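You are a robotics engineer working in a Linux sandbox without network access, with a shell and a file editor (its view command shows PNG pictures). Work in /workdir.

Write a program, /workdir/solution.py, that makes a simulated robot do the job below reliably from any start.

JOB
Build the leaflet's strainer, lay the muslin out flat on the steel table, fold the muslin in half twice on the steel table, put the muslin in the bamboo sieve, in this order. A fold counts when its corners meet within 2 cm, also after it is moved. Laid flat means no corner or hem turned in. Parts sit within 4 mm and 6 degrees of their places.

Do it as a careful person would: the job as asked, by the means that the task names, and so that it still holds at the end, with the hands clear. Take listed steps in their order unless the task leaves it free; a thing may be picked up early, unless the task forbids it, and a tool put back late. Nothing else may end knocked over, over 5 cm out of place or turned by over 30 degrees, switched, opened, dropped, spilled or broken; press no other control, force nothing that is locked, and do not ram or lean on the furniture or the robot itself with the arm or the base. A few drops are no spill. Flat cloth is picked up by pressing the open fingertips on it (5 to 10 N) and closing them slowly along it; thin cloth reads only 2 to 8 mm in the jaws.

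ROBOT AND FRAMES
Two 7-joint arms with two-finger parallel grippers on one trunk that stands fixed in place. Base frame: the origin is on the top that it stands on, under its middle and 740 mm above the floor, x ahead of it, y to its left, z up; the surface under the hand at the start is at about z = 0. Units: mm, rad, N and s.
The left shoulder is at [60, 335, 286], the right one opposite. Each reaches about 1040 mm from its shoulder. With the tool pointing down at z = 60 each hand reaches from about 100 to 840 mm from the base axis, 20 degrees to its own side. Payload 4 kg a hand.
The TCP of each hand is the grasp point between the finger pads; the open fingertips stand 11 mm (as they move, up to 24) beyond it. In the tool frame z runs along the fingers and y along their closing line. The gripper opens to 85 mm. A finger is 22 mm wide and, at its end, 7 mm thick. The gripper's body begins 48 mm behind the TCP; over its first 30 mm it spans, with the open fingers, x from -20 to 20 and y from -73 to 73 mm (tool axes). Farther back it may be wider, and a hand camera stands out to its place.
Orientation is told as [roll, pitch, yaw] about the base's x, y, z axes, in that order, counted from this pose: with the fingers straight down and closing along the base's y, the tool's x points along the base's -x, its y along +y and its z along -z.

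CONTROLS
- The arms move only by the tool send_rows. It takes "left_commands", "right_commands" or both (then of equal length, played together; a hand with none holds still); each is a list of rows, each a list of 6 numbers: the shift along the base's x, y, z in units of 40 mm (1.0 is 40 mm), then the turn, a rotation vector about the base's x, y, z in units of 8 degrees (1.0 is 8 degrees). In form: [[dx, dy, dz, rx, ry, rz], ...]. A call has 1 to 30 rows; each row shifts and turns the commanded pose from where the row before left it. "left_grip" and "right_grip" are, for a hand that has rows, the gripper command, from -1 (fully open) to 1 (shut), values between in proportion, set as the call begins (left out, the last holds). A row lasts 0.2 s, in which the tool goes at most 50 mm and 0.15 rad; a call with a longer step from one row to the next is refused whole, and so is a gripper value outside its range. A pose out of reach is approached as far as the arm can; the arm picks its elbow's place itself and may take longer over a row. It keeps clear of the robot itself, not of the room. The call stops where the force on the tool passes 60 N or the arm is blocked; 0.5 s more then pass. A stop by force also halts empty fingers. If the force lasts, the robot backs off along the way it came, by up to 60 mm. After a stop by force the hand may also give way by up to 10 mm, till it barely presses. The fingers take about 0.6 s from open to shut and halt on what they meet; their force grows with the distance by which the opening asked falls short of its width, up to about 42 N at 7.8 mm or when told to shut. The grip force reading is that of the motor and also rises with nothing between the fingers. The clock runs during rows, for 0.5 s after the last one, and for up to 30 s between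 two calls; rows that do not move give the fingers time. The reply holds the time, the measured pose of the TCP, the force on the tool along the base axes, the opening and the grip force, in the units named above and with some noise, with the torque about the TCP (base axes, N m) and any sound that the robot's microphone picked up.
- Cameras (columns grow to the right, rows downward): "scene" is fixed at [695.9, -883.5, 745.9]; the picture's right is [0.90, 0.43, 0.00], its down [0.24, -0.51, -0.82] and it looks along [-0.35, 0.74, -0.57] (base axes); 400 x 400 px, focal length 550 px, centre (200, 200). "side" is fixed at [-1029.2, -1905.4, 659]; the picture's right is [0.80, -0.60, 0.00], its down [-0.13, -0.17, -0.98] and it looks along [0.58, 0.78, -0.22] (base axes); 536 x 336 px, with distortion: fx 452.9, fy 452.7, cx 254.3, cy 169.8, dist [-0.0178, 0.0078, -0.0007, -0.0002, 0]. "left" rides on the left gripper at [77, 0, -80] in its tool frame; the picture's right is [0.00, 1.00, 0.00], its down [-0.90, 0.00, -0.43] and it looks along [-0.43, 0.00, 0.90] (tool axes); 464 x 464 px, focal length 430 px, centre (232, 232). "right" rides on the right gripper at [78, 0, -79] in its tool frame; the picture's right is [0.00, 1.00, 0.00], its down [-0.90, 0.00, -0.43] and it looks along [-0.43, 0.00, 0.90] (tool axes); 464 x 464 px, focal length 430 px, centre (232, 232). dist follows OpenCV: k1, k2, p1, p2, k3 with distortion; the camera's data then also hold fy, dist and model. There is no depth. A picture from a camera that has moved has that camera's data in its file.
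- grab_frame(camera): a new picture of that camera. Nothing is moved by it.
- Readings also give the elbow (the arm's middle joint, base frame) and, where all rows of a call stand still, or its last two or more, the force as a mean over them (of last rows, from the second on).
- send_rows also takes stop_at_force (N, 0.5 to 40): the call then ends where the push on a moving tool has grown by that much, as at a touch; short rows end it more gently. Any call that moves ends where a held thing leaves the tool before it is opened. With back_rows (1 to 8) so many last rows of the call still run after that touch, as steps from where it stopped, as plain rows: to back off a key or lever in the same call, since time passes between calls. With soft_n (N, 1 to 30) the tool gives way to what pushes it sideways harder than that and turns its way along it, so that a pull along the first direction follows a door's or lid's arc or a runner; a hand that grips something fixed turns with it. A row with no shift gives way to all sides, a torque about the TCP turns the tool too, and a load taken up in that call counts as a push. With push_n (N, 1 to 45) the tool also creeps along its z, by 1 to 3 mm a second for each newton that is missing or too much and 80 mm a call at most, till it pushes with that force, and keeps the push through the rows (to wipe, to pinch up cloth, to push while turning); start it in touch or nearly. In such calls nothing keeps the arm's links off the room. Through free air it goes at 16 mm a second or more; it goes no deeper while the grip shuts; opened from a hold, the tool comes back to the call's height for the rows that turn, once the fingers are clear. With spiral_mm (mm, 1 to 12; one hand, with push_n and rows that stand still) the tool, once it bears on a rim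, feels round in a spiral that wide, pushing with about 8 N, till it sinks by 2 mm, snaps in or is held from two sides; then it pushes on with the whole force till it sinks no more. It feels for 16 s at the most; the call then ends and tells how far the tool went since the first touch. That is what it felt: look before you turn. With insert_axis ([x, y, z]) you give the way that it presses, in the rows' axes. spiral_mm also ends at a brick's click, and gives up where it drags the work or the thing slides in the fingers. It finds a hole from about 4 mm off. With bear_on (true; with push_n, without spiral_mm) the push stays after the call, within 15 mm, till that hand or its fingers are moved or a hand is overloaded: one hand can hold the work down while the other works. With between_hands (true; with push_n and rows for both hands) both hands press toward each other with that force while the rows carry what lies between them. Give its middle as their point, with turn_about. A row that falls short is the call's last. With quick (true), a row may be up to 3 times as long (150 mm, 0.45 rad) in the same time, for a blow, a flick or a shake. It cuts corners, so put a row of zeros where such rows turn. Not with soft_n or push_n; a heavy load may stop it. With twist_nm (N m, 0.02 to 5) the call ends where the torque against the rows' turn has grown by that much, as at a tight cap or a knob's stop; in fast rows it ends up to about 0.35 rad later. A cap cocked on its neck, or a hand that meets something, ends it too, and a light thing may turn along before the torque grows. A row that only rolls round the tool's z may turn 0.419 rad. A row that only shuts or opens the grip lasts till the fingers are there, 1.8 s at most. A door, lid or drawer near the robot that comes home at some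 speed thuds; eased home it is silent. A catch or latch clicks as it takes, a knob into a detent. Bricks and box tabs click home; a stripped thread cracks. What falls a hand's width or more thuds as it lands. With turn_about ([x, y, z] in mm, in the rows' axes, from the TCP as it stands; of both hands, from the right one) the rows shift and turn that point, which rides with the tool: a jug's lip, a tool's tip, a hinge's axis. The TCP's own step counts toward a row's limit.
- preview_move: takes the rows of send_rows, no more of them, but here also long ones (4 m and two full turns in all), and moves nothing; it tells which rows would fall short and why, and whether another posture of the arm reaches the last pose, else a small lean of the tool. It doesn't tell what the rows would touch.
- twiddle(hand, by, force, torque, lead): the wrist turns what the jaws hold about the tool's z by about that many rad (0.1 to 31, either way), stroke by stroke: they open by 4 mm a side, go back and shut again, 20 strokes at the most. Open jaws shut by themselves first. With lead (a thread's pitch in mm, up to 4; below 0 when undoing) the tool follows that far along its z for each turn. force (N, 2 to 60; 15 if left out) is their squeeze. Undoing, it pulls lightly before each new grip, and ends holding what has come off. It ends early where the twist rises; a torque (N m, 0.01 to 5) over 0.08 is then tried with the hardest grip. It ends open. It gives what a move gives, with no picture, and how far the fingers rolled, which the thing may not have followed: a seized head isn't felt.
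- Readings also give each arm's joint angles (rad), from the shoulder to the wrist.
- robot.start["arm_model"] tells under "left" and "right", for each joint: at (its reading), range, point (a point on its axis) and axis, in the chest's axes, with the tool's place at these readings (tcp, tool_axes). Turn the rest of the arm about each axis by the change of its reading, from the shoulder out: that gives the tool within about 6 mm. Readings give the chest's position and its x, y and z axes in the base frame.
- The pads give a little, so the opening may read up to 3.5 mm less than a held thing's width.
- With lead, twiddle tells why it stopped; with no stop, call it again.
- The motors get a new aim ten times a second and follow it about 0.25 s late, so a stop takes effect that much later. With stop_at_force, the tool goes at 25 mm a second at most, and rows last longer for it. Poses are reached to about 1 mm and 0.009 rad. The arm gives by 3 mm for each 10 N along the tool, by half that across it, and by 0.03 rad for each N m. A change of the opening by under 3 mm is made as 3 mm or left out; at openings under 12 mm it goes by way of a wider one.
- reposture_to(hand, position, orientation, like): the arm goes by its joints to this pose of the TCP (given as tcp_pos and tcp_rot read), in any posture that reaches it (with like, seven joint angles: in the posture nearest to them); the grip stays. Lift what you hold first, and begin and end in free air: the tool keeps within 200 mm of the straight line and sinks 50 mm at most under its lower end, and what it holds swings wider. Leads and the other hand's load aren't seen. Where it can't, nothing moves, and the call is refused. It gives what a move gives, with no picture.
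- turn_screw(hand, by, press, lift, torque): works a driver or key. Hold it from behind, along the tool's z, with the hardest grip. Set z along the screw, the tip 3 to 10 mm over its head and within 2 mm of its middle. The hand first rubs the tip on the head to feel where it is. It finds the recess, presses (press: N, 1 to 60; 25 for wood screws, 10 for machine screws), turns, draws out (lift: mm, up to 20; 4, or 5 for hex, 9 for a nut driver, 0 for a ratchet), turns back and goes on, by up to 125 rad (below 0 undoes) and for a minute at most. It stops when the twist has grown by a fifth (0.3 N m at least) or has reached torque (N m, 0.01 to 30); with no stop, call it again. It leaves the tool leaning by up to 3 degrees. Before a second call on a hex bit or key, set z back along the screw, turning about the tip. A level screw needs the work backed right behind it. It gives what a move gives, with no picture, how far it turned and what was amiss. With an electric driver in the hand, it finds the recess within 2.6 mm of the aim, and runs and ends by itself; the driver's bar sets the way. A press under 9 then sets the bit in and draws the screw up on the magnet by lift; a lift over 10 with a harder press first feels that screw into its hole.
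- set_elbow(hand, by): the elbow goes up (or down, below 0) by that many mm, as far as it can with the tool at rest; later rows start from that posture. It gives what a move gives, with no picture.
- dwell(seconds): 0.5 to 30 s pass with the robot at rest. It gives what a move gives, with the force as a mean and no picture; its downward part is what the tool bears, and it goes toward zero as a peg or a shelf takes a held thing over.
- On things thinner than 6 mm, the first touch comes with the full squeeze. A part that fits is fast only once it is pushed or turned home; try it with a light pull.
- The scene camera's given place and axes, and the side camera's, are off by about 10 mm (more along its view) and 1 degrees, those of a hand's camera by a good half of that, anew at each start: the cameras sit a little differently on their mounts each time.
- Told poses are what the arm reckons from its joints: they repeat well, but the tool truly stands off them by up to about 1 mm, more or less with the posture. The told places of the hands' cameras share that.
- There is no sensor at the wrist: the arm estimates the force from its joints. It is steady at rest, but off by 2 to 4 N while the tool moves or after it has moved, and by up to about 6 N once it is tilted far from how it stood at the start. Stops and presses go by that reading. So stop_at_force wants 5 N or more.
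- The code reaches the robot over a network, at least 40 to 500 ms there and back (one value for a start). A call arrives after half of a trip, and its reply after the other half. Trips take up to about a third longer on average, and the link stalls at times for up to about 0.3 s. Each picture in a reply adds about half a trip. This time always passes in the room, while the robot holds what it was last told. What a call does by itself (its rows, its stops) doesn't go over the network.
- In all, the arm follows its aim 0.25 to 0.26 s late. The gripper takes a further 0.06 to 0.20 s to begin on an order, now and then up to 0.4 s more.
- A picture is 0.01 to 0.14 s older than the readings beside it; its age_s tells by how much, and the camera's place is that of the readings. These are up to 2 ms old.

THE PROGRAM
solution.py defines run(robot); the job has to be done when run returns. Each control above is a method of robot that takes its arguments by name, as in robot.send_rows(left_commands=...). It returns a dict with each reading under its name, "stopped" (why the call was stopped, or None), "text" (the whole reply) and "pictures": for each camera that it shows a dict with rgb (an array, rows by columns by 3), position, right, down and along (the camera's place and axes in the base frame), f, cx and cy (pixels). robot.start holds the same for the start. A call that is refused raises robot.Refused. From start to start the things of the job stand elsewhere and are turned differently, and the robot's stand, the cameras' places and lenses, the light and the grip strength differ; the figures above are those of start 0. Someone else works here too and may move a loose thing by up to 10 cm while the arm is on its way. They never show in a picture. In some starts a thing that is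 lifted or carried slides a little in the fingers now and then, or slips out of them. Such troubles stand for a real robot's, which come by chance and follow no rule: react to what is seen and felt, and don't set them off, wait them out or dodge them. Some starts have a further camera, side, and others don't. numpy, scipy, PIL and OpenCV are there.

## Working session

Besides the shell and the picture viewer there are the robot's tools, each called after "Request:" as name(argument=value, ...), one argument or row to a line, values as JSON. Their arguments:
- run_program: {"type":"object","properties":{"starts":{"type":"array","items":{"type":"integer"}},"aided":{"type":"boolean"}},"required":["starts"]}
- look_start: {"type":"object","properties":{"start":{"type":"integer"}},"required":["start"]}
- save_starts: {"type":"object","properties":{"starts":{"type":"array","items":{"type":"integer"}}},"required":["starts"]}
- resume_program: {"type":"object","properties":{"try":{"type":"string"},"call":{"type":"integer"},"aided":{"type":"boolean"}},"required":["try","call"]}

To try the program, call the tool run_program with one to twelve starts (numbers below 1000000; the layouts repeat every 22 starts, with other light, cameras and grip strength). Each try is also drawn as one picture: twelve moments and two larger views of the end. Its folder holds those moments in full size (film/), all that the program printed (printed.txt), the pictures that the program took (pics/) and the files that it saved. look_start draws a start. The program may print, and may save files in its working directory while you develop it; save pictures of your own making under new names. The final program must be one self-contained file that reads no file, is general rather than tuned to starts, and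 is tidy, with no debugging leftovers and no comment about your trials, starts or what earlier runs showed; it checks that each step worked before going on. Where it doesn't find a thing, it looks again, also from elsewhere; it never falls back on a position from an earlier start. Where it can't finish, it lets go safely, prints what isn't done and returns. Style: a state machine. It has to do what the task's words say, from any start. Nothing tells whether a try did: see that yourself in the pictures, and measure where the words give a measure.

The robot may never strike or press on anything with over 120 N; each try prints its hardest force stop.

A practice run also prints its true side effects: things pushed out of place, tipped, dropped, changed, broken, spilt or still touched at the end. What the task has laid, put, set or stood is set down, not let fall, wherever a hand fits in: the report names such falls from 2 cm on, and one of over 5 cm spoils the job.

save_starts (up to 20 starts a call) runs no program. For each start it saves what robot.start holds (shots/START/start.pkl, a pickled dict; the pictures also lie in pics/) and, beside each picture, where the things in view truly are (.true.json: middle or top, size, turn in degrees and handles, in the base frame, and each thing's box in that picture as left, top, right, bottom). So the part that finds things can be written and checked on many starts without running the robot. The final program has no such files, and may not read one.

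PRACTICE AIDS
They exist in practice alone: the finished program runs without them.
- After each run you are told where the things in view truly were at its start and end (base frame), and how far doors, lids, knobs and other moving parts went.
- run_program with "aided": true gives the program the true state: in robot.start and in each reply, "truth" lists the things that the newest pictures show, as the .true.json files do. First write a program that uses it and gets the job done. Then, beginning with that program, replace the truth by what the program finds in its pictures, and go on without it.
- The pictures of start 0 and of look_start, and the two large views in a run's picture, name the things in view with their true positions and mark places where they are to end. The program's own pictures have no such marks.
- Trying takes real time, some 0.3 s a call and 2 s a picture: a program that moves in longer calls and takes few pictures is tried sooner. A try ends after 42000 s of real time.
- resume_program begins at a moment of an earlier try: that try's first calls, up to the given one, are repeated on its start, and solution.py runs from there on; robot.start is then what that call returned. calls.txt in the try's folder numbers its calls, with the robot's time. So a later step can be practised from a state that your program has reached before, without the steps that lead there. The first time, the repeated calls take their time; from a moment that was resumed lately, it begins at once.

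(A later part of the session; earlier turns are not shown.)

```bash
cd /workdir && cat src/50_strainer.py; sed -n 140,330p src/20_vision.py; grep -a -A12 -m1 "STATE ADD_SIEVE" runs/098_start229/log.txt | cut -c1-330
```

```text
# ---------------------------------------------------------------- the strainer

# Where the leaflet puts the parts, in the pan's frame.
SEATS = {BATTEN: (pose(0, -55, 66), pose(0, 55, 66)), SIEVE: (pose(0, 0, 83),)}
GRIPPED_WIDTH = {"batten": (12, 22), "sieve": (4.5, 11)}
BATTEN_LIES = ((BATTEN, 0), (BATTEN_OVERTURNED, 0), (BATTEN_ON_ITS_SIDE, 0), (BATTEN_ON_ITS_SIDE, 180), (BATTEN_ASLANT, 0))
PART_OPENING = 32
TOPPLING_LEAN = 46
# Views of the table (x, y, yaw, tilt), for the left and the right camera together.
LOOKOUTS = (((510, 290, 150, 0), (400, -280, 240, 10)), ((240, 270, 150, 25), (330, -20, 270, 10)))
MORE_LOOKOUTS = (((560, 200, 210, 0), (200, -250, 210, 30)), ((220, 60, 180, 25), (530, -400, 180, 0)))


def lookout(x, y, yaw, tilt):
    return eye_pose((x, y, 0), 540, yaw, tilt)


def holds_of(shape):
    """The ways to grip a part, as the hand's pose in its frame."""
    for flip, pitch in itertools.product((0, 180), (0, 10, -10, 20, -20, 28, -28)):
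        tips = 24 * np.cos(np.radians(pitch)) + 11 * abs(np.sin(np.radians(pitch)))
        if shape is BATTEN:
            yield from (pose(x, 0, tips + 3, flip, pitch) for x in (0, 20, -20, 40, -40, 70, -70))
        else:
            yield from (pose(*103.5 * direction(wall), tips + 11, wall + 90 + flip, pitch) for wall in range(0, 360, 90))


def balls_of(thing, holder):
    """Balls along a part's lower edges, in the frame of the hand that holds it."""
    x, y, _ = thing.shape.size / 2 - 8
    points = [(a, b, 12) for a in np.linspace(-x, x, 7) for b in np.linspace(-y, y, int(y / 30) + 2)]
    return np.column_stack([to_local(holder, to_base(thing.pose, points)), np.full(len(points), 12)])


class Strainer:
    """Finds the pan, the battens and the sieve, and puts them together."""

    def __init__(self, arms, room):
        self.arms, self.room = arms, room
        self.pan = self.leaflet = None
        self.parts = {BATTEN: [], SIEVE: []}
        self.tolerance = 3.0

    def sweep(self, lookouts):
        return [view for pair in lookouts
                for view in self.arms.look_from({hand: lookout(*where) for hand, where in zip(HANDS, pair)})]

    def survey(self):
        """Learns how the cameras sit, from the pan and the sieve, and where the leaflet and the table's edges are."""
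        arms = self.arms
        for hand, where in zip(HANDS, LOOKOUTS[0]):
            arms.mounts[hand][:] = 0
            arms.reposture(hand, lookout(*where))
        views = self.sweep(LOOKOUTS)
        marks = candidates(SIEVE, views, count=1) + candidates(PAN, views, count=1)
        if len(marks) < 2:
            raise Setback("the pan or the sieve is not in view")
        for turn, distance in ((-80, 340), (0, 440), (80, 340)):
            views += arms.look_from({
                hand: arms.viewpoint(hand, at_height(mark.pose, mark.shape.size[2]), distance,
                                     180 + SIDE[hand] * turn + np.arange(-30, 31, 15), (0, 12, 25, 35))
                for hand, mark in zip(HANDS, marks)})
        fit(marks, views, (26, 20, 14, 7, 4, 3), MOUNT_PLAY)
        if min(mark.match for mark in marks) < 0.7:
            raise Setback("the pictures of the pan and the sieve do not agree")
        self.pan = marks[1]
        arms.casts = {hand: np.median([view.cast for view in views if view.hand == hand], axis=0) for hand in HANDS}
        self.leaflet = find_leaflet(views) or find_leaflet(views + self.sweep(MORE_LOOKOUTS))
        if self.leaflet is None:
            raise Setback("the leaflet is not in view")
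        table = find_table(views, self.leaflet)
        if table is None:
            raise Setback("the steel table is not in view")
        self.room.wall, self.room.right_edge, self.room.left_edge = table
        self.room.things = [self.leaflet, self.pan]

    def inspect_pan(self):
        """Measures the pan and whatever lies on it."""
        self.arms.park("left")
        top = at_height(self.pan.pose, 75)
        views = [self.arms.look_at("right", top - [0, 45, 0], 370, [270], [tilt]) for tilt in (0, 52)]
        for view in views:
            view.mount = view.mount.copy()
        for shape in (SIEVE, BATTEN):
            found = find(shape, views, SEATS[shape][0][2], ANYHOW)
            self.parts[shape] = [part for part in found if part.pose[2] > 40 and length(part.pose[:2] - top[:2]) < 110]
            if self.parts[SIEVE]:
                break
        pan, uppermost = Thing(PAN, self.pan.pose.copy()), self.parts[SIEVE] or self.parts[BATTEN]
        fit([pan], [view.without(uppermost) for view in views], (9, 5, 3), AIM_PLAY)
        for part in uppermost:
            fit([part], views, (6, 4, 3))
        note('panfit', pan.pose, pan.seen, pan.match)
        if pan.match < 0.55 or length(pan.pose - self.pan.pose) > 12:
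            self.pan = (candidates(PAN, self.sweep(LOOKOUTS), count=1) or [self.pan])[0]
            raise Setback("the pan is not where it was")
        self.pan = pan
        self.update_room()

    def find_loose_parts(self):
        """Looks over the table for the parts that are not on the pan and, where none lies flat, for one that leans on something."""
        views, loose = [], {}
        for lookouts in (LOOKOUTS, MORE_LOOKOUTS):
            for view in self.sweep(lookouts):
                for solid in (self.leaflet.solids(8)[0], self.pan.solids(18)[0]):
                    view.hide(solid)
                views.append(view)
            loose = {shape: find(shape, views)[:len(seats) - len(self.parts[shape])] for shape, seats in SEATS.items()}
            if all(len(self.parts[shape] + loose[shape]) == len(seats) for shape, seats in SEATS.items()):
                break
        for shape, seats in SEATS.items():
            if len(self.parts[shape]) < len(seats):
                self.parts[shape] += loose[shape] or find(shape, views, 10, LEANING + pose(roll=20 * (shape is SIEVE)))[:1]
        self.update_room()

    def update_room(self):
        self.room.things = [self.leaflet, self.pan] + self.parts[BATTEN] + self.parts[SIEVE]

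    def sits(self, part, seat):
        off = part.pose - placed(self.pan.pose, seat)
        return length(off[:2]) < self.tolerance and abs(off[2]) < 3.5 and abs(wrap(off[3], part.shape.period)) < 3

    def free_seats(self, shape):
        return [seat for seat in SEATS[shape] if not any(self.sits(part, seat) for part in self.parts[shape])]

    def plan(self, part, seat, hands=HANDS):
        """The easiest way to bring the part to its seat: the cost, the hand, its hold and the seat, turned to suit."""
        def cost(hand, p, ignore):
            tight = max(0, 8 - self.room.clearance(hand_balls(p, PART_OPENING), ignore))
            return max(strain(hand, p), strain(hand, p + pose(z=max(40, 140 - p[2])))) ** 3 + tight / 8

        plans = []
        for hand, hold in itertools.product(hands, holds_of(part.shape)):
            pick = unwound(hand, placed(part.pose, hold))
            awkward = cost(hand, pick, [part]) + abs(hold[4]) / 200 + abs(hold[0]) / 150 * (part.shape is BATTEN)
            for turned in (seat - pose(yaw=hold[3]), seat - pose(yaw=hold[3] + 180)):
                put = unwound(hand, placed(placed(self.pan.pose, turned), hold))
                plans.append((awkward + cost(hand, put, [part, self.pan] + self.parts[BATTEN]) + abs(put[3] - pick[3]) / 900,
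                              hand, hold, turned))
        return min(plans, key=lambda plan: plan[0])

    def add(self, shape):
        """Puts one more part of this shape in its place."""
        self.find_loose_parts()
        seats = self.free_seats(shape)
        parts = [part for part in self.parts[shape] if not any(self.sits(part, seat) for seat in SEATS[shape])]
        if not parts:
            raise Setback(f"no loose {shape.name} is in view")
        pairings = [[(part, self.plan(part, seat)) for part, seat in zip(parts, order)] for order in itertools.permutations(seats)]
        pairing = min(pairings, key=lambda pairs: sum(plan[0] for _, plan in pairs))
        part, (_, hand, hold, seat) = min(pairing, key=lambda pair: pair[0].pose[0] - 10 * pair[0].pose[2])
        self.arms.park(OTHER[hand])
        self.examine(hand, part)
        if part.shape is not shape or shape is BATTEN and 3 < part.pose[2] < 60:
            return self.tip_over(part)
        if shape is BATTEN and self.room.clearance(hand_balls(placed(part.pose, hold), PART_OPENING), [part, self.pan]) < 1:
            return self.drag_clear(hand, part)
        grasp = self.pick(hand, part, hold)
        try:
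            self.seat(hand, part, grasp, seat)
        except Slipped:
            raise
        except Setback:
            self.put_back(hand, part, grasp)
            raise

    def examine(self, hand, part):
        """Measures a part from close by and, for a batten, tells from aside which way up it lies."""
        lies = BATTEN_LIES if part.shape is BATTEN else [(part.shape, 0)]
        guesses, matches = [Thing(shape, part.pose + pose(yaw=turn)) for shape, turn in lies], 0
        views = [self.arms.look_at(hand, part.pose[:3], 330, part.pose[YAW] + np.array([60, 90, 120, 240, 270, 300]), tilts)
                 for tilts in [(45, 35)] * (part.shape is BATTEN) + [(0, 12, 25)]]
        for chosen in (views[:1], views[-1:], views, views[-1:]):
            for guess in guesses:
                fit([guess], chosen)
            matches += len(chosen) * np.array([guess.match for guess in guesses])
        note('examine', matches * 100, true('batten'))
        best = guesses[matches.argmax()]
        part.shape, part.pose = best.shape, best.pose
        if best.match < 0.5:
            raise Setback(f"the {part.shape.name} is not where it was")

    def drag_clear(self, hand, batten):
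        """Slides a batten away from what lies too close beside it for the fingers."""
        side = max((1, -1), key=lambda side: self.room.distances(to_base(batten.pose, [[0, 30 * side, 12]]), [batten])[0])
        presses = [unwound(hand, holding(placed(placed(batten.pose, pose(z=17, roll=-15 * side)), pose(yaw=flip))))
                   for flip in (0, 180)]
        press = min(presses, key=lambda p: strain(hand, p))
        self.arms.drag(hand, [press, press + pose(*30 * side * across(direction(batten.pose[YAW])))], 0)

    def plan_tipping(self, batten):
        """The easiest way to stand a batten on its edge in a free place: the hand, its hold and its leaning pose."""
        room, (_, bar, (_, top)) = self.room, batten.shape.boxes[0]
        edge, footprint = pose(0, -batten.shape.size[1] / 2), between(np.array([-150, -12, 12]), [135, -12, 12], 19)
        places = Grid((room.wall - 380, room.left_edge - 310), (room.wall - 50, room.left_edge - 50), 40).points
        plans, lean = [], TOPPLING_LEAN * (batten.shape is not BATTEN)
        for place, yaw in itertools.product(places.reshape(-1, 2), range(0, 360, 30)):
            points = to_base(pose(*place, 0, yaw), footprint)
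            if min(room.distances(points, [batten]).min(), room.left_edge - points[:, 1].max()) > 40:
                for hand, flip in itertools.product(HANDS, (0, 180)):
                    hold = pose(0, np.mean(bar), top + 15, flip)
                    grasp = unwound(hand, placed(batten.pose, hold))
                    leaning = unwound(hand, placed(pose(*place, 0, yaw, 0, lean), seen_from(edge, hold)))
                    cost = awkwardness(room, {hand: leaning}, [batten]) + strain(hand, grasp) ** 4
                    plans.append((cost + length(leaning - grasp) / 900, hand, hold, leaning))
        if not plans:
            raise Setback("there is no room for setting a batten upright")
        note('tip over', min(plans, key=lambda plan: plan[0]))
        return min(plans, key=lambda plan: plan[0])[1:]

    def tip_over(self, batten):
        """Lays a batten in a free place. One that is not upright is leant past its balance there, and topples by a quarter turn."""
        arms, (hand, hold, leaning) = self.arms, self.plan_tipping(batten)
        arms.park(OTHER[hand])
        grasp = self.pick(hand, batten, hold)
        self.carry(hand, batten, grasp, leaning + pose(z=110))
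        arms.move({hand: leaning + pose(z=12)}, step=25)
        arms.move({hand: leaning}, step=3, stop_at_force=8)
        arms.grip([hand], arms.opening(hand) + 7, rest=1)
        arms.move({hand: [placed(arms.pose(hand), pose(z=back)) for back in (5, 10, 15, 20)]})
        arms.shift([hand], (0, 0, 100), step=25)

    def pick(self, hand, part, hold):
        arms = self.arms
        grasp = unwound(hand, placed(part.pose, hold))
        arms.travel({hand: grasp + pose(z=75)}, PART_OPENING)
        close_up = Thing(part.shape, part.pose.copy(), pose(4, 4, 0.01, 2, 0.01, 0.01))
        fit([close_up], [arms.look(hand)], (6, 4, 3))
        note('close up', close_up.seen, close_up.match)
        if close_up.match < 0.4 or length(close_up.pose - part.pose) > 10:
            raise Setback(f"the {part.shape.name} is not where it was")
        arms.move({hand: grasp + pose(z=40)}, rest=0)
        if arms.move({hand: grasp}, step=5, stop_at_force=12):
            raise Setback(f"the fingers met something above the {part.shape.name}")
        arms.grip([hand], 0, rest=1)
        self.check_grip(hand, part)
        return grasp

    def check_grip(self, hand, part):
        low, high = GRIPPED_WIDTH[part.shape.name]
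        if not low < self.arms.opening(hand) < high:
            raise Slipped(f"the {part.shape.name} is not between the fingers")

    def carry(self, hand, part, grasp, goal):
        arms = self.arms
        up = arms.pose(hand)
        up[2] = max(goal[2], up[2] + 30)
        arms.move({hand: up}, step=35)
        arms.move(arms.route({hand: goal}, load=balls_of(part, grasp), ignore=[part]), step=35, rest=2)
        self.check_grip(hand, part)
        arms.check_arrival({hand: goal})

    def measure_held(self, hand, part, grasp):
        """Looks with the other camera where the held part and the pan under it are."""
        arms, watcher = self.arms, OTHER[hand]
        expected = placed(arms.pose(hand), seen_from(grasp, part.pose))
        view = arms.look_at(watcher, at_height(expected, 110), 420, [180 + 90 * SIDE[watcher]], [45])
        arms.park(watcher)
        along = direction(arms.pose(hand)[3])
        slides = [(other.pose - expected)[:2] @ along for other in candidates(part.shape, [view], expected[2])]
        play = pose(*(0.1 + 20 * np.abs(along)), 3, 0.05, 5, 5 if part.shape is SIEVE else 0.01)
        guesses = [Thing(part.shape, expected + pose(*slide * along), play)
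                   for slide in [0] + slides if abs(slide) < 110]
        for guess in guesses:
            fit([guess], [view], (16, 10, 5, 3))
        held = max(guesses, key=lambda guess: guess.match)
        for solid in held.solids():
            view.hide(solid)
        pan = Thing(PAN, self.pan.pose.copy(), pose(3, 4, 0.01, 0.05, 0.01, 0.01))
        fit([pan], [view], (6, 4, 3))
        pan.pose[1:] = self.pan.pose[1:]
        note('held', [(g.pose, round(g.match, 2)) for g in guesses], 'expected', expected, 'pan', pan.pose[:2], pan.match, true('sieve'))
        if pan.match < 0.35 or held.match < 0.45:
            raise Setback(f"the pan or the held {part.shape.name} is not where it was")
        return held, pan

    def seat(self, hand, part, grasp, seat):
        """Lowers the part into its seat, and feels for the notches if it stops short of them."""
        arms = self.arms
        hover = placed(placed(self.pan.pose, seat), seen_from(part.pose, grasp)) + pose(z=50)
        self.carry(hand, part, grasp, unwound(hand, hover))
        held, pan = self.measure_held(hand, part, grasp)
        goal = placed(placed(pan.pose, seat), seen_from(held.pose, arms.pose(hand)))
        goal[3] = arms.pose(hand)[3] + wrap(goal[3] - arms.pose(hand)[3])
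        for above in (22, 14):
            arms.move({hand: goal + pose(z=above)}, step=15)
        arms.check_arrival({hand: goal + pose(z=above)})
        touched = arms.move({hand: goal - pose(z=2)}, step=3, stop_at_force=8)
        note('touched', hand, goal, touched, arms.pose(hand) - goal, arms.force(hand), true('sieve'))
        if part.shape is BATTEN and arms.pose(hand)[2] > goal[2] + 3:
            arms.shift([hand], (0, 0, 0), push_n=8, spiral_mm=4, insert_axis=[0, 0, -1])
            note('spiral', arms.pose(hand) - goal, true('sieve'))
        self.let_go(hand)

    def put_back(self, hand, part, grasp):
        self.arms.park(OTHER[hand])
        self.carry(hand, part, grasp, grasp + pose(z=110))
        self.arms.move({hand: grasp + pose(z=20)})
        self.arms.move({hand: grasp}, step=4, stop_at_force=9)
        self.let_go(hand)

    def let_go(self, hand):
        self.arms.grip([hand], PART_OPENING, rest=1)
        self.arms.shift([hand], (0, 0, 70), step=25)
BATTEN = batten((-7.5, 7.5), (0.5, 17), 11.5, 25)
BATTEN_ON_ITS_SIDE = batten((-12.5, 4.5), (4, 19), 12.5, 23)  # with its underside towards -y
BATTEN_OVERTURNED = batten((-7.5, 7.5), (8, 25), 11.5, 25)
BATTEN_ASLANT = batten((-10, 10), (2, 22), 14, 26, 9)          # half rolled over in a notch
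LEAFLET = Shape("leaflet", (((0, 8), (-210, 210), (0, 297)), ((0, 165), (-160, 160), (90, 200))), 360)
LEAFLET_LEAN, LEAFLET_DEPTH = 26, 200

ON_A_TOP = pose(300, 300, 0.01, 60, 0.01, 0.01)     # how far a fit may change each part of a pose
ANYHOW = pose(30, 30, 10, 15, 5, 0.01)
LEANING = pose(60, 60, 30, 30, 20, 0.01)
MOUNT_PLAY = pose(6, 6, 8, 0.7, 0.7, 0.7)
AIM_PLAY = pose(0.01, 0.01, 0.01, 0.01, 0.2, 0.2)


@dataclass(eq=False)
class Thing:
    shape: Shape
    pose: np.ndarray
    play: np.ndarray = field(default_factory=ON_A_TOP.copy)
    seen: float = 0.0   # how much of its outline was in view: 1 is once round
    match: float = 0.0  # the share of that which lay on an edge in the picture

    @property
    def found(self):
        return self.seen > 0.45 and self.match > 0.52

    def solids(self, margin=0.0):
        return [to_base(self.pose, box_corners(np.array(box) + [-margin, margin])) for box in self.shape.boxes]


def outline_points(thing, view):
    """Points of the thing's silhouette in its own frame, and their outward normals in the picture."""
    cuts = np.multiply.outer(1 - np.eye(3), [1, -1]) * thing.shape.bevel
    corners = [np.unique(np.vstack([box_corners(box + cut) for cut in cuts]), axis=0) for box in thing.shape.boxes]
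    pixels = [view.project(to_base(thing.pose, c)).astype(np.float32) for c in corners]
    hulls = [cv2.convexHull(p, returnPoints=False)[:, 0] for p in pixels]
    points, normals = [], []
    for k, hull in enumerate(hulls):
        others = [pixels[j][hulls[j]] for j in range(len(hulls)) if j != k]
        for a, b in zip(hull, np.roll(hull, -1)):
            edge = corners[k][b] - corners[k][a]
            count = int(min(length(edge) / 3, length(pixels[k][b] - pixels[k][a]) / 2.5))
            along = corners[k][a] + np.outer((np.arange(count) + 1) / (count + 1), edge)
            normal = -across(unit(pixels[k][b] - pixels[k][a]))
            for point, pixel in zip(along, view.project(to_base(thing.pose, along))):
                if all(cv2.pointPolygonTest(other, tuple(pixel), True) < -2 for other in others):
                    points.append(point)
                    normals.append(normal)
    return np.reshape(points, (-1, 3)), np.reshape(normals, (-1, 2))


def find_edges(thing, view, reach):
    """Pairs the silhouette's points with the colour edges found within `reach` pixels of them."""
    points, normals = outline_points(thing, view)
    if not len(points):
        return points, normals, normals, 0.0, 0.0
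    steps = np.arange(-reach - 1, reach + 1.01, 0.25)
    places = to_base(thing.pose, points)
    pixels = view.project(places)
    strides = normals * np.maximum(1, 330 / length(places - view.told_place))[:, None]
    lines = pixels[:, None] + steps[:, None] * strides[:, None]
    visible = sample(view.clear, lines).min(axis=1) > 0.99
    profile = sample(view.warmth, lines) * thing.shape.warm
    drop = profile[:, :-8] - profile[:, 8:]
    peak = (drop * (1 - 0.4 * np.abs(steps[4:-4]) / reach)).argmax(axis=1)
    height = drop[np.arange(len(drop)), peak]
    near = np.abs(np.arange(drop.shape[1]) - peak[:, None]) <= 8
    weights = np.maximum(drop - 0.5 * height[:, None], 0) * near + 1e-12
    offsets = weights @ steps[4:-4] / weights.sum(axis=1)
    good = visible & (height > 0.014)
    found = pixels + offsets[:, None] * strides
    return points[good], normals[good], found[good], visible.mean(), (good & (np.abs(offsets) < 1.6)).mean()


def fit(things, views, reaches=(14, 7, 4, 3), mount_play=None):
    """Moves the things, and the cameras' mounts if they have play, till the outlines fit the pictures."""
    mounts = {id(view.mount): view.mount for view in views if mount_play is not None}
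    unknowns = [thing.pose for thing in things] + list(mounts.values())
    first = np.array(unknowns)
    play = np.array([thing.play for thing in things] + [mount_play for _ in mounts])

    def misfit(change, edges, reach):
        values = first + change.reshape(-1, 6) * play
        mount_of = dict(zip(mounts, values[len(things):]))
        errors = np.concatenate([
            ((view.project(to_base(values[k], points), mount_of.get(id(view.mount))) - found) * normals).sum(axis=1)
            for k, view, (points, normals, found, _, _) in edges])
        return np.concatenate([errors / (1 + (4 * errors / reach) ** 2) ** 0.35, 2 * change])

    for reach in reaches:
        edges = [(k, view, find_edges(thing, view, reach)) for k, thing in enumerate(things) for view in views]
        change = least_squares(misfit, ((unknowns - first) / play).ravel(), args=(edges, reach),
                               x_scale="jac", max_nfev=12).x
        for unknown, value in zip(unknowns, first + change.reshape(-1, 6) * play):
            unknown[:] = value
    for thing in things:
        seen, hit = np.sum([find_edges(thing, view, 3)[3:] for view in views], axis=0)
        thing.seen, thing.match = seen, hit / (seen + 1e-9)


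def candidates(shape, views, z=0.0, count=3):
    """The likeliest places, by colour and size, of a part that stands at height z."""
    votes, seen = np.zeros((2,) + ROOM.points.shape[:2], np.float32)
    for view in views:
        colour, clear = view.from_above(shape.coloured(*view.tint), ROOM, z + shape.boxes[0][2][1])
        votes += (2 * colour - 1) * clear
        seen += clear
    votes /= np.maximum(seen, 1)
    half = np.array([shape.size[0], np.ptp(shape.boxes[0][1])]) / 2
    offsets = Grid((-180, -180), (181, 181), ROOM.cell).points
    yaws, scores = np.arange(0, shape.period, 3.0), []
    for yaw in yaws:
        beyond = (np.abs(offsets @ axes_of(pose(yaw=yaw))[:2, :2]) - half).max(axis=-1)
        inside, rim = (beyond < 0) & (beyond > -30), (beyond > 5) & (beyond < 20)
        scores.append(cv2.filter2D(votes, -1, (inside / inside.sum() - rim / rim.sum()) / 2,
                                   borderType=cv2.BORDER_CONSTANT))
    best, turn, things = np.max(scores, axis=0), np.argmax(scores, axis=0), []
    while len(things) < count and best.max() > 0.35:
        cell = np.unravel_index(best.argmax(), best.shape)
        things.append(Thing(shape, pose(*ROOM.points[cell], z, yaws[turn[cell]])))
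        local = to_local(things[-1].pose, at_height(ROOM.points, z))[..., :2]
        best[(np.abs(local) < half * [1.5, 1] + 14).all(axis=-1)] = 0
    return things


def find(shape, views, z=0.0, play=ON_A_TOP):
    """All parts of this shape that the views show standing at height z."""
    things = []
    for thing in candidates(shape, views, z):
        thing.play = play
        fit([thing], views)
        if thing.found and all(length((thing.pose - other.pose)[:2]) > 15 for other in things):
            things.append(thing)
    return things


# ---------------------------------------------------------------- the room

def pale(red, yellow):
    return (np.abs(red) < 0.12) & (np.abs(yellow) < 0.22)


# Rows across the leaflet's lower drawings: how far up its face, from where to where, and the colour.
LEAFLET_PRINT = (
    (10, -200, 200, pale), (22, -148, -52, SIEVE.coloured), (25, 110, 200, pale), (44, 85, 148, PAN.coloured),
    (70, -205, -162, pale), (70, -148, -52, SIEVE.coloured), (70, -40, 30, pale), (70, 70, 135, SIEVE.coloured),
    (90, 42, 162, SIEVE.coloured), (90, 170, 205, pale), (114, -148, -52, SIEVE.coloured),
    (114, 65, 130, SIEVE.coloured), (134, 10, 200, pale))


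def mapped(views, coloured, z=0.0):
    """For each place at height z, the share of the views of it that show this colour."""
    maps = [view.from_above(coloured(*view.tint), ROOM, z) for view in views]
    return sum(colour for colour, _ in maps) / np.maximum(sum(np.float32(seen) for _, seen in maps), 1)


def find_leaflet(views):
    """The leaflet, by its drawings."""
    maps = [mapped(views, coloured, up * np.cos(np.radians(LEAFLET_LEAN))) for up, _, _, coloured in LEAFLET_PRINT]
    offsets = Grid((-240, -240), (241, 241), ROOM.cell)
    best, leaflet = 0.7 * len(maps), None
    for yaw in np.arange(-30, 30.1, 1.5):
        face, score = pose(yaw=yaw, pitch=LEAFLET_LEAN), 0.0
        for colour, (up, start, end, _) in zip(maps, LEAFLET_PRINT):
            a, b = np.round(offsets.pixel(to_base(face, [[0, start, up], [0, end, up]]))).astype(int)
            row = cv2.line(np.zeros(offsets.points.shape[:2], np.float32), a, b, 1.0)
            score = score + cv2.filter2D(colour, -1, row / row.sum(), borderType=cv2.BORDER_CONSTANT)
        score = cv2.GaussianBlur(score, (0, 0), 1)
        if score.max() > best:
            face[:2] = ROOM.points[np.unravel_index(score.argmax(), score.shape)]
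            best, leaflet = score.max(), Thing(LEAFLET, face)
    return leaflet


def find_table(views, leaflet):
    """The steel top's far edge (x), and its right and its left edge (y). It mirrors the wall, but reaches past the leaflet."""
    for view in views:
        view.hide(leaflet.solids(8)[0])
    steel = mapped(views, lambda red, yellow: (np.abs(red) < 0.07) & (np.abs(yellow) < 0.24)) > 0.4
    steel = cv2.morphologyEx(steel.astype(np.uint8), cv2.MORPH_OPEN, np.ones((6, 6), np.uint8))
    xs, ys = ROOM.points[steel.sum(axis=1) > 25, 0, 0], ROOM.points[0, steel.sum(axis=0) > 70, 1]
    return (max(*xs, leaflet.pose[0] + LEAFLET_DEPTH), ys.min(), ys.max()) if len(xs) and len(ys) else None
[86 t206 r205] STATE ADD_SIEVE
[95 t221 r219] examine [378.7] [([341.0, -424.0, 79.0], 0.0, 0), ([341.0, -313.0, 79.0], 180.0, 0)]
[97 t227 r224] close up 0.28 0.2
[97 t227 r224] SETBACK the sieve is not where it was
[99 t233 r228] STATE INSPECT
[103 t240 r234] panfit [ 343.3 -368.3   -0.    -0.     0.    -0. ] 1.7 0.97
[103 t240 r234] pan [ 343.3 -368.3   -0.    -0.     0.    -0. ] [(([ 344.4, -311.8,   66.9,   -0.1,    0.1,    0. ]), (0.97)), (([ 343.9, -423.2,   67.1,    0.1,    0.2,    0. ]), (0.8))] [([340.0, -369.0, 38.0], 0.0, 0)] [([341.0, -424.0, 79.0], 0.0, 0), ([341.0, -313.0, 79.0], 180.0, 0), ([284.0, 208.0, 21.0], 72.0, 0)]
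[103 t240 r234] STATE ADD_SIEVE
[112 t254 r247] examine [382.5] [([341.0, -424.0, 79.0], 0.0, 0), ([341.0, -313.0, 79.0], 180.0, 0)]
[114 t261 r252] close up 0.28 0.2
[114 t261 r252] SETBACK the sieve is not where it was
[116 t267 r257] STATE INSPECT
[120 t274 r263] panfit [ 343.  -368.4   -0.    -0.     0.    -0. ] 1.7 0.98
```

```bash
cd /workdir && wc -l src/*.py && cat tools/mk.sh && cat tmp/r_full.py && cat tmp/r_x.py && cat src/shim.py
```

```text
   107 src/10_geometry.py
   321 src/20_vision.py
   160 src/30_outline.py
   361 src/40_motion.py
   306 src/50_strainer.py
   279 src/60_courses.py
   502 src/65_muslin.py
   166 src/70_job.py
    48 src/shim.py
  2250 total
#!/bin/bash
cd /workdir; cat src/[1-7]*.py src/shim.py "$@" > solution.py; python3 -c "import solution"
def run(robot):
  try:
    k=int(np.sum(robot.start['pictures']['scene']['rgb'][::50,::50]))
    var=dict(); V.update(var); note('VAR',var)
    job=Job(Spy(robot)); a,f,n=job.states[State.ASSESS]
    def assess():
        s=a(); M=job.muslin
        if time.time()-_T0>(5500 if M.folds==0 else 6800): print('TIME LIMIT'); return State.DONE
        return s
    job.states[State.ASSESS]=(assess,f,70); job.run()
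  except Exception as e: note(traceback.format_exc()); print('EXC',e)
def run(robot):
  try:
    k=int(np.sum(robot.start['pictures']['scene']['rgb'][::50,::50]))
    var=dict(d=(16,26)[k%2]); V.update(var); note('VAR',var)
    job=Job(Spy(robot)); a,f,n=job.states[State.ASSESS]; done=[]
    def assess():
        s=a(); M=job.muslin
        if done: return State.DONE
        if M.folds==2:
            done.append(1); V['snap']=1; d=V['d']
            for over in (6,16,26):
                note('STATE SQ%d'%over); M.square(d,2*d-over); a()
            V['snap']=0
            note('STATE PRESS'); M.press(); a(); M.corner_gap()
            return State.STOW
        if M.folds==1 and s is State.UNFOLD and M.is_in_shape(): return State.TURN if abs(wrap(M.facing - 180)) > 20 else State.FOLD
        if M.folds==0 and M.is_in_shape() and (s is State.LAY_OUT and M.cover>.9 or time.time()-_T0>1500): return State.FOLD
        if s is State.UNFOLD or time.time()-_T0>(1600 if M.folds==0 else 2400): return State.DONE
        return s
    job.states[State.RETRIEVE]=(lambda:State.DONE,None,1)
    job.states[State.ASSESS]=(assess,f,70); job.run()
  except Exception as e: note(traceback.format_exc()); print('EXC',e)

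# ---- practice shim
import re, pickle, time, builtins, traceback, sys
np.set_printoptions(precision=1,suppress=True,linewidth=250)
_f=open('log.txt','w'); _T0=time.time()
class Spy:
    n=0; t=0; truth={}
    def __init__(s,r):
        s.r=r; s.Refused=r.Refused; s.start=r.start
        if 'left_tcp_pos' not in s.start: s.start=r.dwell(seconds=0.5)
        s.last=s.start
    def __getattr__(s,name):
        def call(**k):
            r=getattr(s.r,name)(**k); Spy.n+=1
            if r.get('truth'): Spy.truth=r['truth']
            if name=='grab_frame':
                fr=sys._getframe(1).f_locals.get('self')
                pickle.dump(dict(r,arms={a:b for a,b in s.last.items() if a!='pictures'},mounts=getattr(fr,'mounts',None),casts=getattr(fr,'casts',{})),open(f'p{Spy.n:03d}.pkl','wb'))
            elif 'left_tcp_pos' in r:
                s.last=r; Spy.t=r['t']
                extra=[l for l in r['text'].split('\n') if not l.startswith(('left_','right_','t:','chest','left joints','right joints')) and 'as much as was asked' not in l]
                if extra or name!='send_rows': note('   !',name,str(extra)[:260])
            return r
        return call
def note(*a): builtins.print(f'[{Spy.n} t{Spy.t:.0f} r{time.time()-_T0:.0f}]',*[round(float(x),2) if isinstance(x,(float,np.floating)) else re.sub(r'(\.\d\d)\d+',r'\1',re.sub(r'np.float\d+|array|\n','',str(x))) for x in a],file=_f,flush=True)
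def true(name):
    return [(t['centre'],t['yaw'],t['tilt']) if name!='muslin' else (np.array(t['own_corners'],int).tolist(),t['top_z'],t['lies_open'],sorted(round(float(length(np.subtract(a,b)))) for a,b in itertools.combinations(t['own_corners'],2))) for t in Spy.truth if name in t['name'] and 'centre' in t]
def rel(name,poses,way,corners):
    T=[t['own_corners'] for t in Spy.truth if t['name']=='muslin']
    if not T: return
    C=np.array(T[0]); out=[]
    for h,p in poses.items():
        f=fingertips(p); o=across(way)*np.sign((f-corners.mean(axis=0))@across(way))
        out+=[f"{h[0]}{i}({(q[:2]-f)@way:.0f},{(q[:2]-f)@o:.0f},{q[2]:.0f})" for i,q in enumerate(C) if length(q[:2]-f)<110]
    note('rel',name,*out)
def snap(arms,name,poses):
    if Spy.truth and V.get('snap'):
        for cam in ['scene']+list(poses):
            arms.robot.grab_frame(camera=cam); T=[t for t in Spy.truth if t['name']=='muslin']
            if T: break
        if T and len(poses)==2:
            F=edge_pose(fingertips(poses['left']),fingertips(poses['right'])); F[2]=tip_of(poses['left'])[2]*(name in 'uh')
            if abs(wrap(F[YAW]-270))>90: F[YAW]+=180
            note('snap',name,np.round(to_local(F,T[0]['own_corners'])).astype(int).tolist(),[arms.opening(h) for h in HANDS])
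def keep(job):
    arms,S,room=job.arms,job.strainer,job.room; note('BUILT')
    pickle.dump(dict(mounts=arms.mounts,casts=arms.casts,leaflet=S.leaflet.pose,pan=S.pan.pose,sieve=S.parts[SIEVE][0].pose,table=(room.wall,room.right_edge,room.left_edge)),open('state.pk','wb'))
V=dict(flip=0,edge=0.5,press=0)
```

```bash
cd /workdir && cat src/70_job.py
```

```text
# ---------------------------------------------------------------- the state machine

State = Enum("State", "SURVEY INSPECT ADD_BATTEN ADD_SIEVE ASSESS LAY_OUT SMOOTH SHIFT TURN FOLD UNFOLD PRESS "
                      "CHECK_CORNERS STOW VERIFY RETRIEVE DONE")


class Job:
    """Each state's action gives the next state. A setback leads to the state's fallback, which looks again."""

    def __init__(self, robot):
        self.robot, self.room = robot, Room()
        self.arms = Arms(robot, self.room)
        self.strainer = Strainer(self.arms, self.room)
        self.muslin = None
        self.built = self.laid_flat = False
        self.after_inspection = State.ASSESS
        # For each state: its action, its fallback, and how often it may be entered.
        self.states = {
            State.SURVEY: (self.survey, State.SURVEY, 3),
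            State.INSPECT: (self.inspect, State.INSPECT, 36),
            State.ADD_BATTEN: (self.add_batten, State.INSPECT, 16),
            State.ADD_SIEVE: (self.add_sieve, State.INSPECT, 8),
            State.ASSESS: (self.assess, State.VERIFY, 150),
            State.LAY_OUT: (self.lay_out, State.ASSESS, 30),
            State.SMOOTH: (self.smooth, State.ASSESS, 30),
            State.SHIFT: (self.shift, State.ASSESS, 10),
            State.TURN: (self.turn, State.ASSESS, 10),
            State.FOLD: (self.fold, State.ASSESS, 40),
            State.UNFOLD: (self.unfold, State.ASSESS, 10),
            State.PRESS: (self.press, State.ASSESS, 25),
            State.CHECK_CORNERS: (self.check_corners, State.SHIFT, 25),
            State.STOW: (self.stow, State.VERIFY, 10),
            State.VERIFY: (self.verify, State.VERIFY, 20),
            State.RETRIEVE: (self.retrieve, State.VERIFY, 6)}

    def run(self):
        state, entries = State.SURVEY, Counter()
        while state is not State.DONE:
            action, fallback, limit = self.states[state]
            entries[state] += 1
            if entries[state] > limit:
                break
            note('STATE', state.name)
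            try:
                state = action()
            except OutOfReach as setback:
                note('SETBACK', setback)
                print(f"{state.name}: {setback}")
                state = State.SHIFT
            except (Setback, self.robot.Refused) as setback:
                note('SETBACK', setback)
                print(f"{state.name}: {setback}")
                state = fallback
                with suppress(Setback, self.robot.Refused):
                    self.arms.settle()
        with suppress(Setback, self.robot.Refused):
            self.arms.settle()
        print("Done." if state is State.DONE else "Not done: " + ", ".join(self.steps_left()) + ".")

    def steps_left(self):
        steps = {"building the strainer": self.built, "laying the muslin out flat": self.laid_flat,
                 "folding the muslin twice": self.laid_flat and self.muslin.folds == 2, "putting the muslin in the sieve": False}
        return [step for step, done in steps.items() if not done]

    @property
    def sieve(self):
        return self.strainer.parts[SIEVE][0]

    def survey(self):
        self.strainer.survey()
        return State.INSPECT

    def inspect(self):
        strainer = self.strainer
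        strainer.inspect_pan()
        note('pan', strainer.pan.pose, [(p.pose, round(p.match, 2)) for k in SEATS for p in strainer.parts[k]], true('pan'), true('sieve'))
        self.built = not strainer.free_seats(SIEVE)
        if not self.built:
            self.after_inspection = State.VERIFY if self.muslin else State.ASSESS
            return State.ADD_BATTEN if strainer.free_seats(BATTEN) and not strainer.parts[SIEVE] else State.ADD_SIEVE
        self.muslin, strainer.tolerance = self.muslin or Muslin(self.arms, self.room), 4.0
        keep(self)
        return self.after_inspection

    def add_batten(self):
        self.strainer.add(BATTEN)
        return State.INSPECT

    def add_sieve(self):
        self.strainer.add(SIEVE)
        return State.INSPECT

    def assess(self):
        """Looks at the muslin and chooses what it needs. After a fold that has gone wrong it is laid out anew."""
        muslin = self.muslin
        muslin.look()
        if muslin.outline.points[:, 1].max() > self.room.left_edge - 10:
            return State.SHIFT
        if muslin.folds and muslin.cover < 1.35:
            if not muslin.is_folded_evenly():
                return self.mending()
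            if muslin.folds == 2:
                return State.CHECK_CORNERS if muslin.presses > muslin.short_bites else State.PRESS
            return State.TURN if abs(wrap(muslin.facing - 180)) > 20 else State.FOLD
        muslin.folds = 0
        if muslin.is_in_shape() and muslin.is_neat():
            self.laid_flat = True
            return State.FOLD
        return State.SMOOTH if muslin.is_in_shape() and muslin.yields_to_smoothing() else State.LAY_OUT

    def mending(self):
        return State.PRESS if self.muslin.yields_to_pressing() else State.UNFOLD

    def lay_out(self):
        self.muslin.lay_out()
        return State.ASSESS

    def smooth(self):
        self.muslin.smooth()
        return State.ASSESS

    def shift(self):
        self.muslin.shift()
        return State.ASSESS

    def turn(self):
        self.muslin.turn()
        return State.ASSESS

    def fold(self):
        self.muslin.fold()
        return State.ASSESS

    def unfold(self):
        self.muslin.unfold()
        return State.ASSESS

    def press(self):
        self.muslin.press()
        return State.ASSESS

    def check_corners(self):
        if self.muslin.corner_gap() > 20.5:
            return self.mending()
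        self.after_inspection = State.STOW
        return State.INSPECT

    def stow(self):
        self.muslin.stow(self.sieve)
        return State.VERIFY

    def verify(self):
        if not self.muslin.look_into(self.sieve):
            return State.ASSESS
        self.after_inspection = State.DONE
        return State.INSPECT if self.muslin.lies_folded_in(self.sieve) else State.RETRIEVE

    def retrieve(self):
        self.muslin.retrieve(self.sieve)
        return State.VERIFY


def run(robot):
    Job(robot).run()
```

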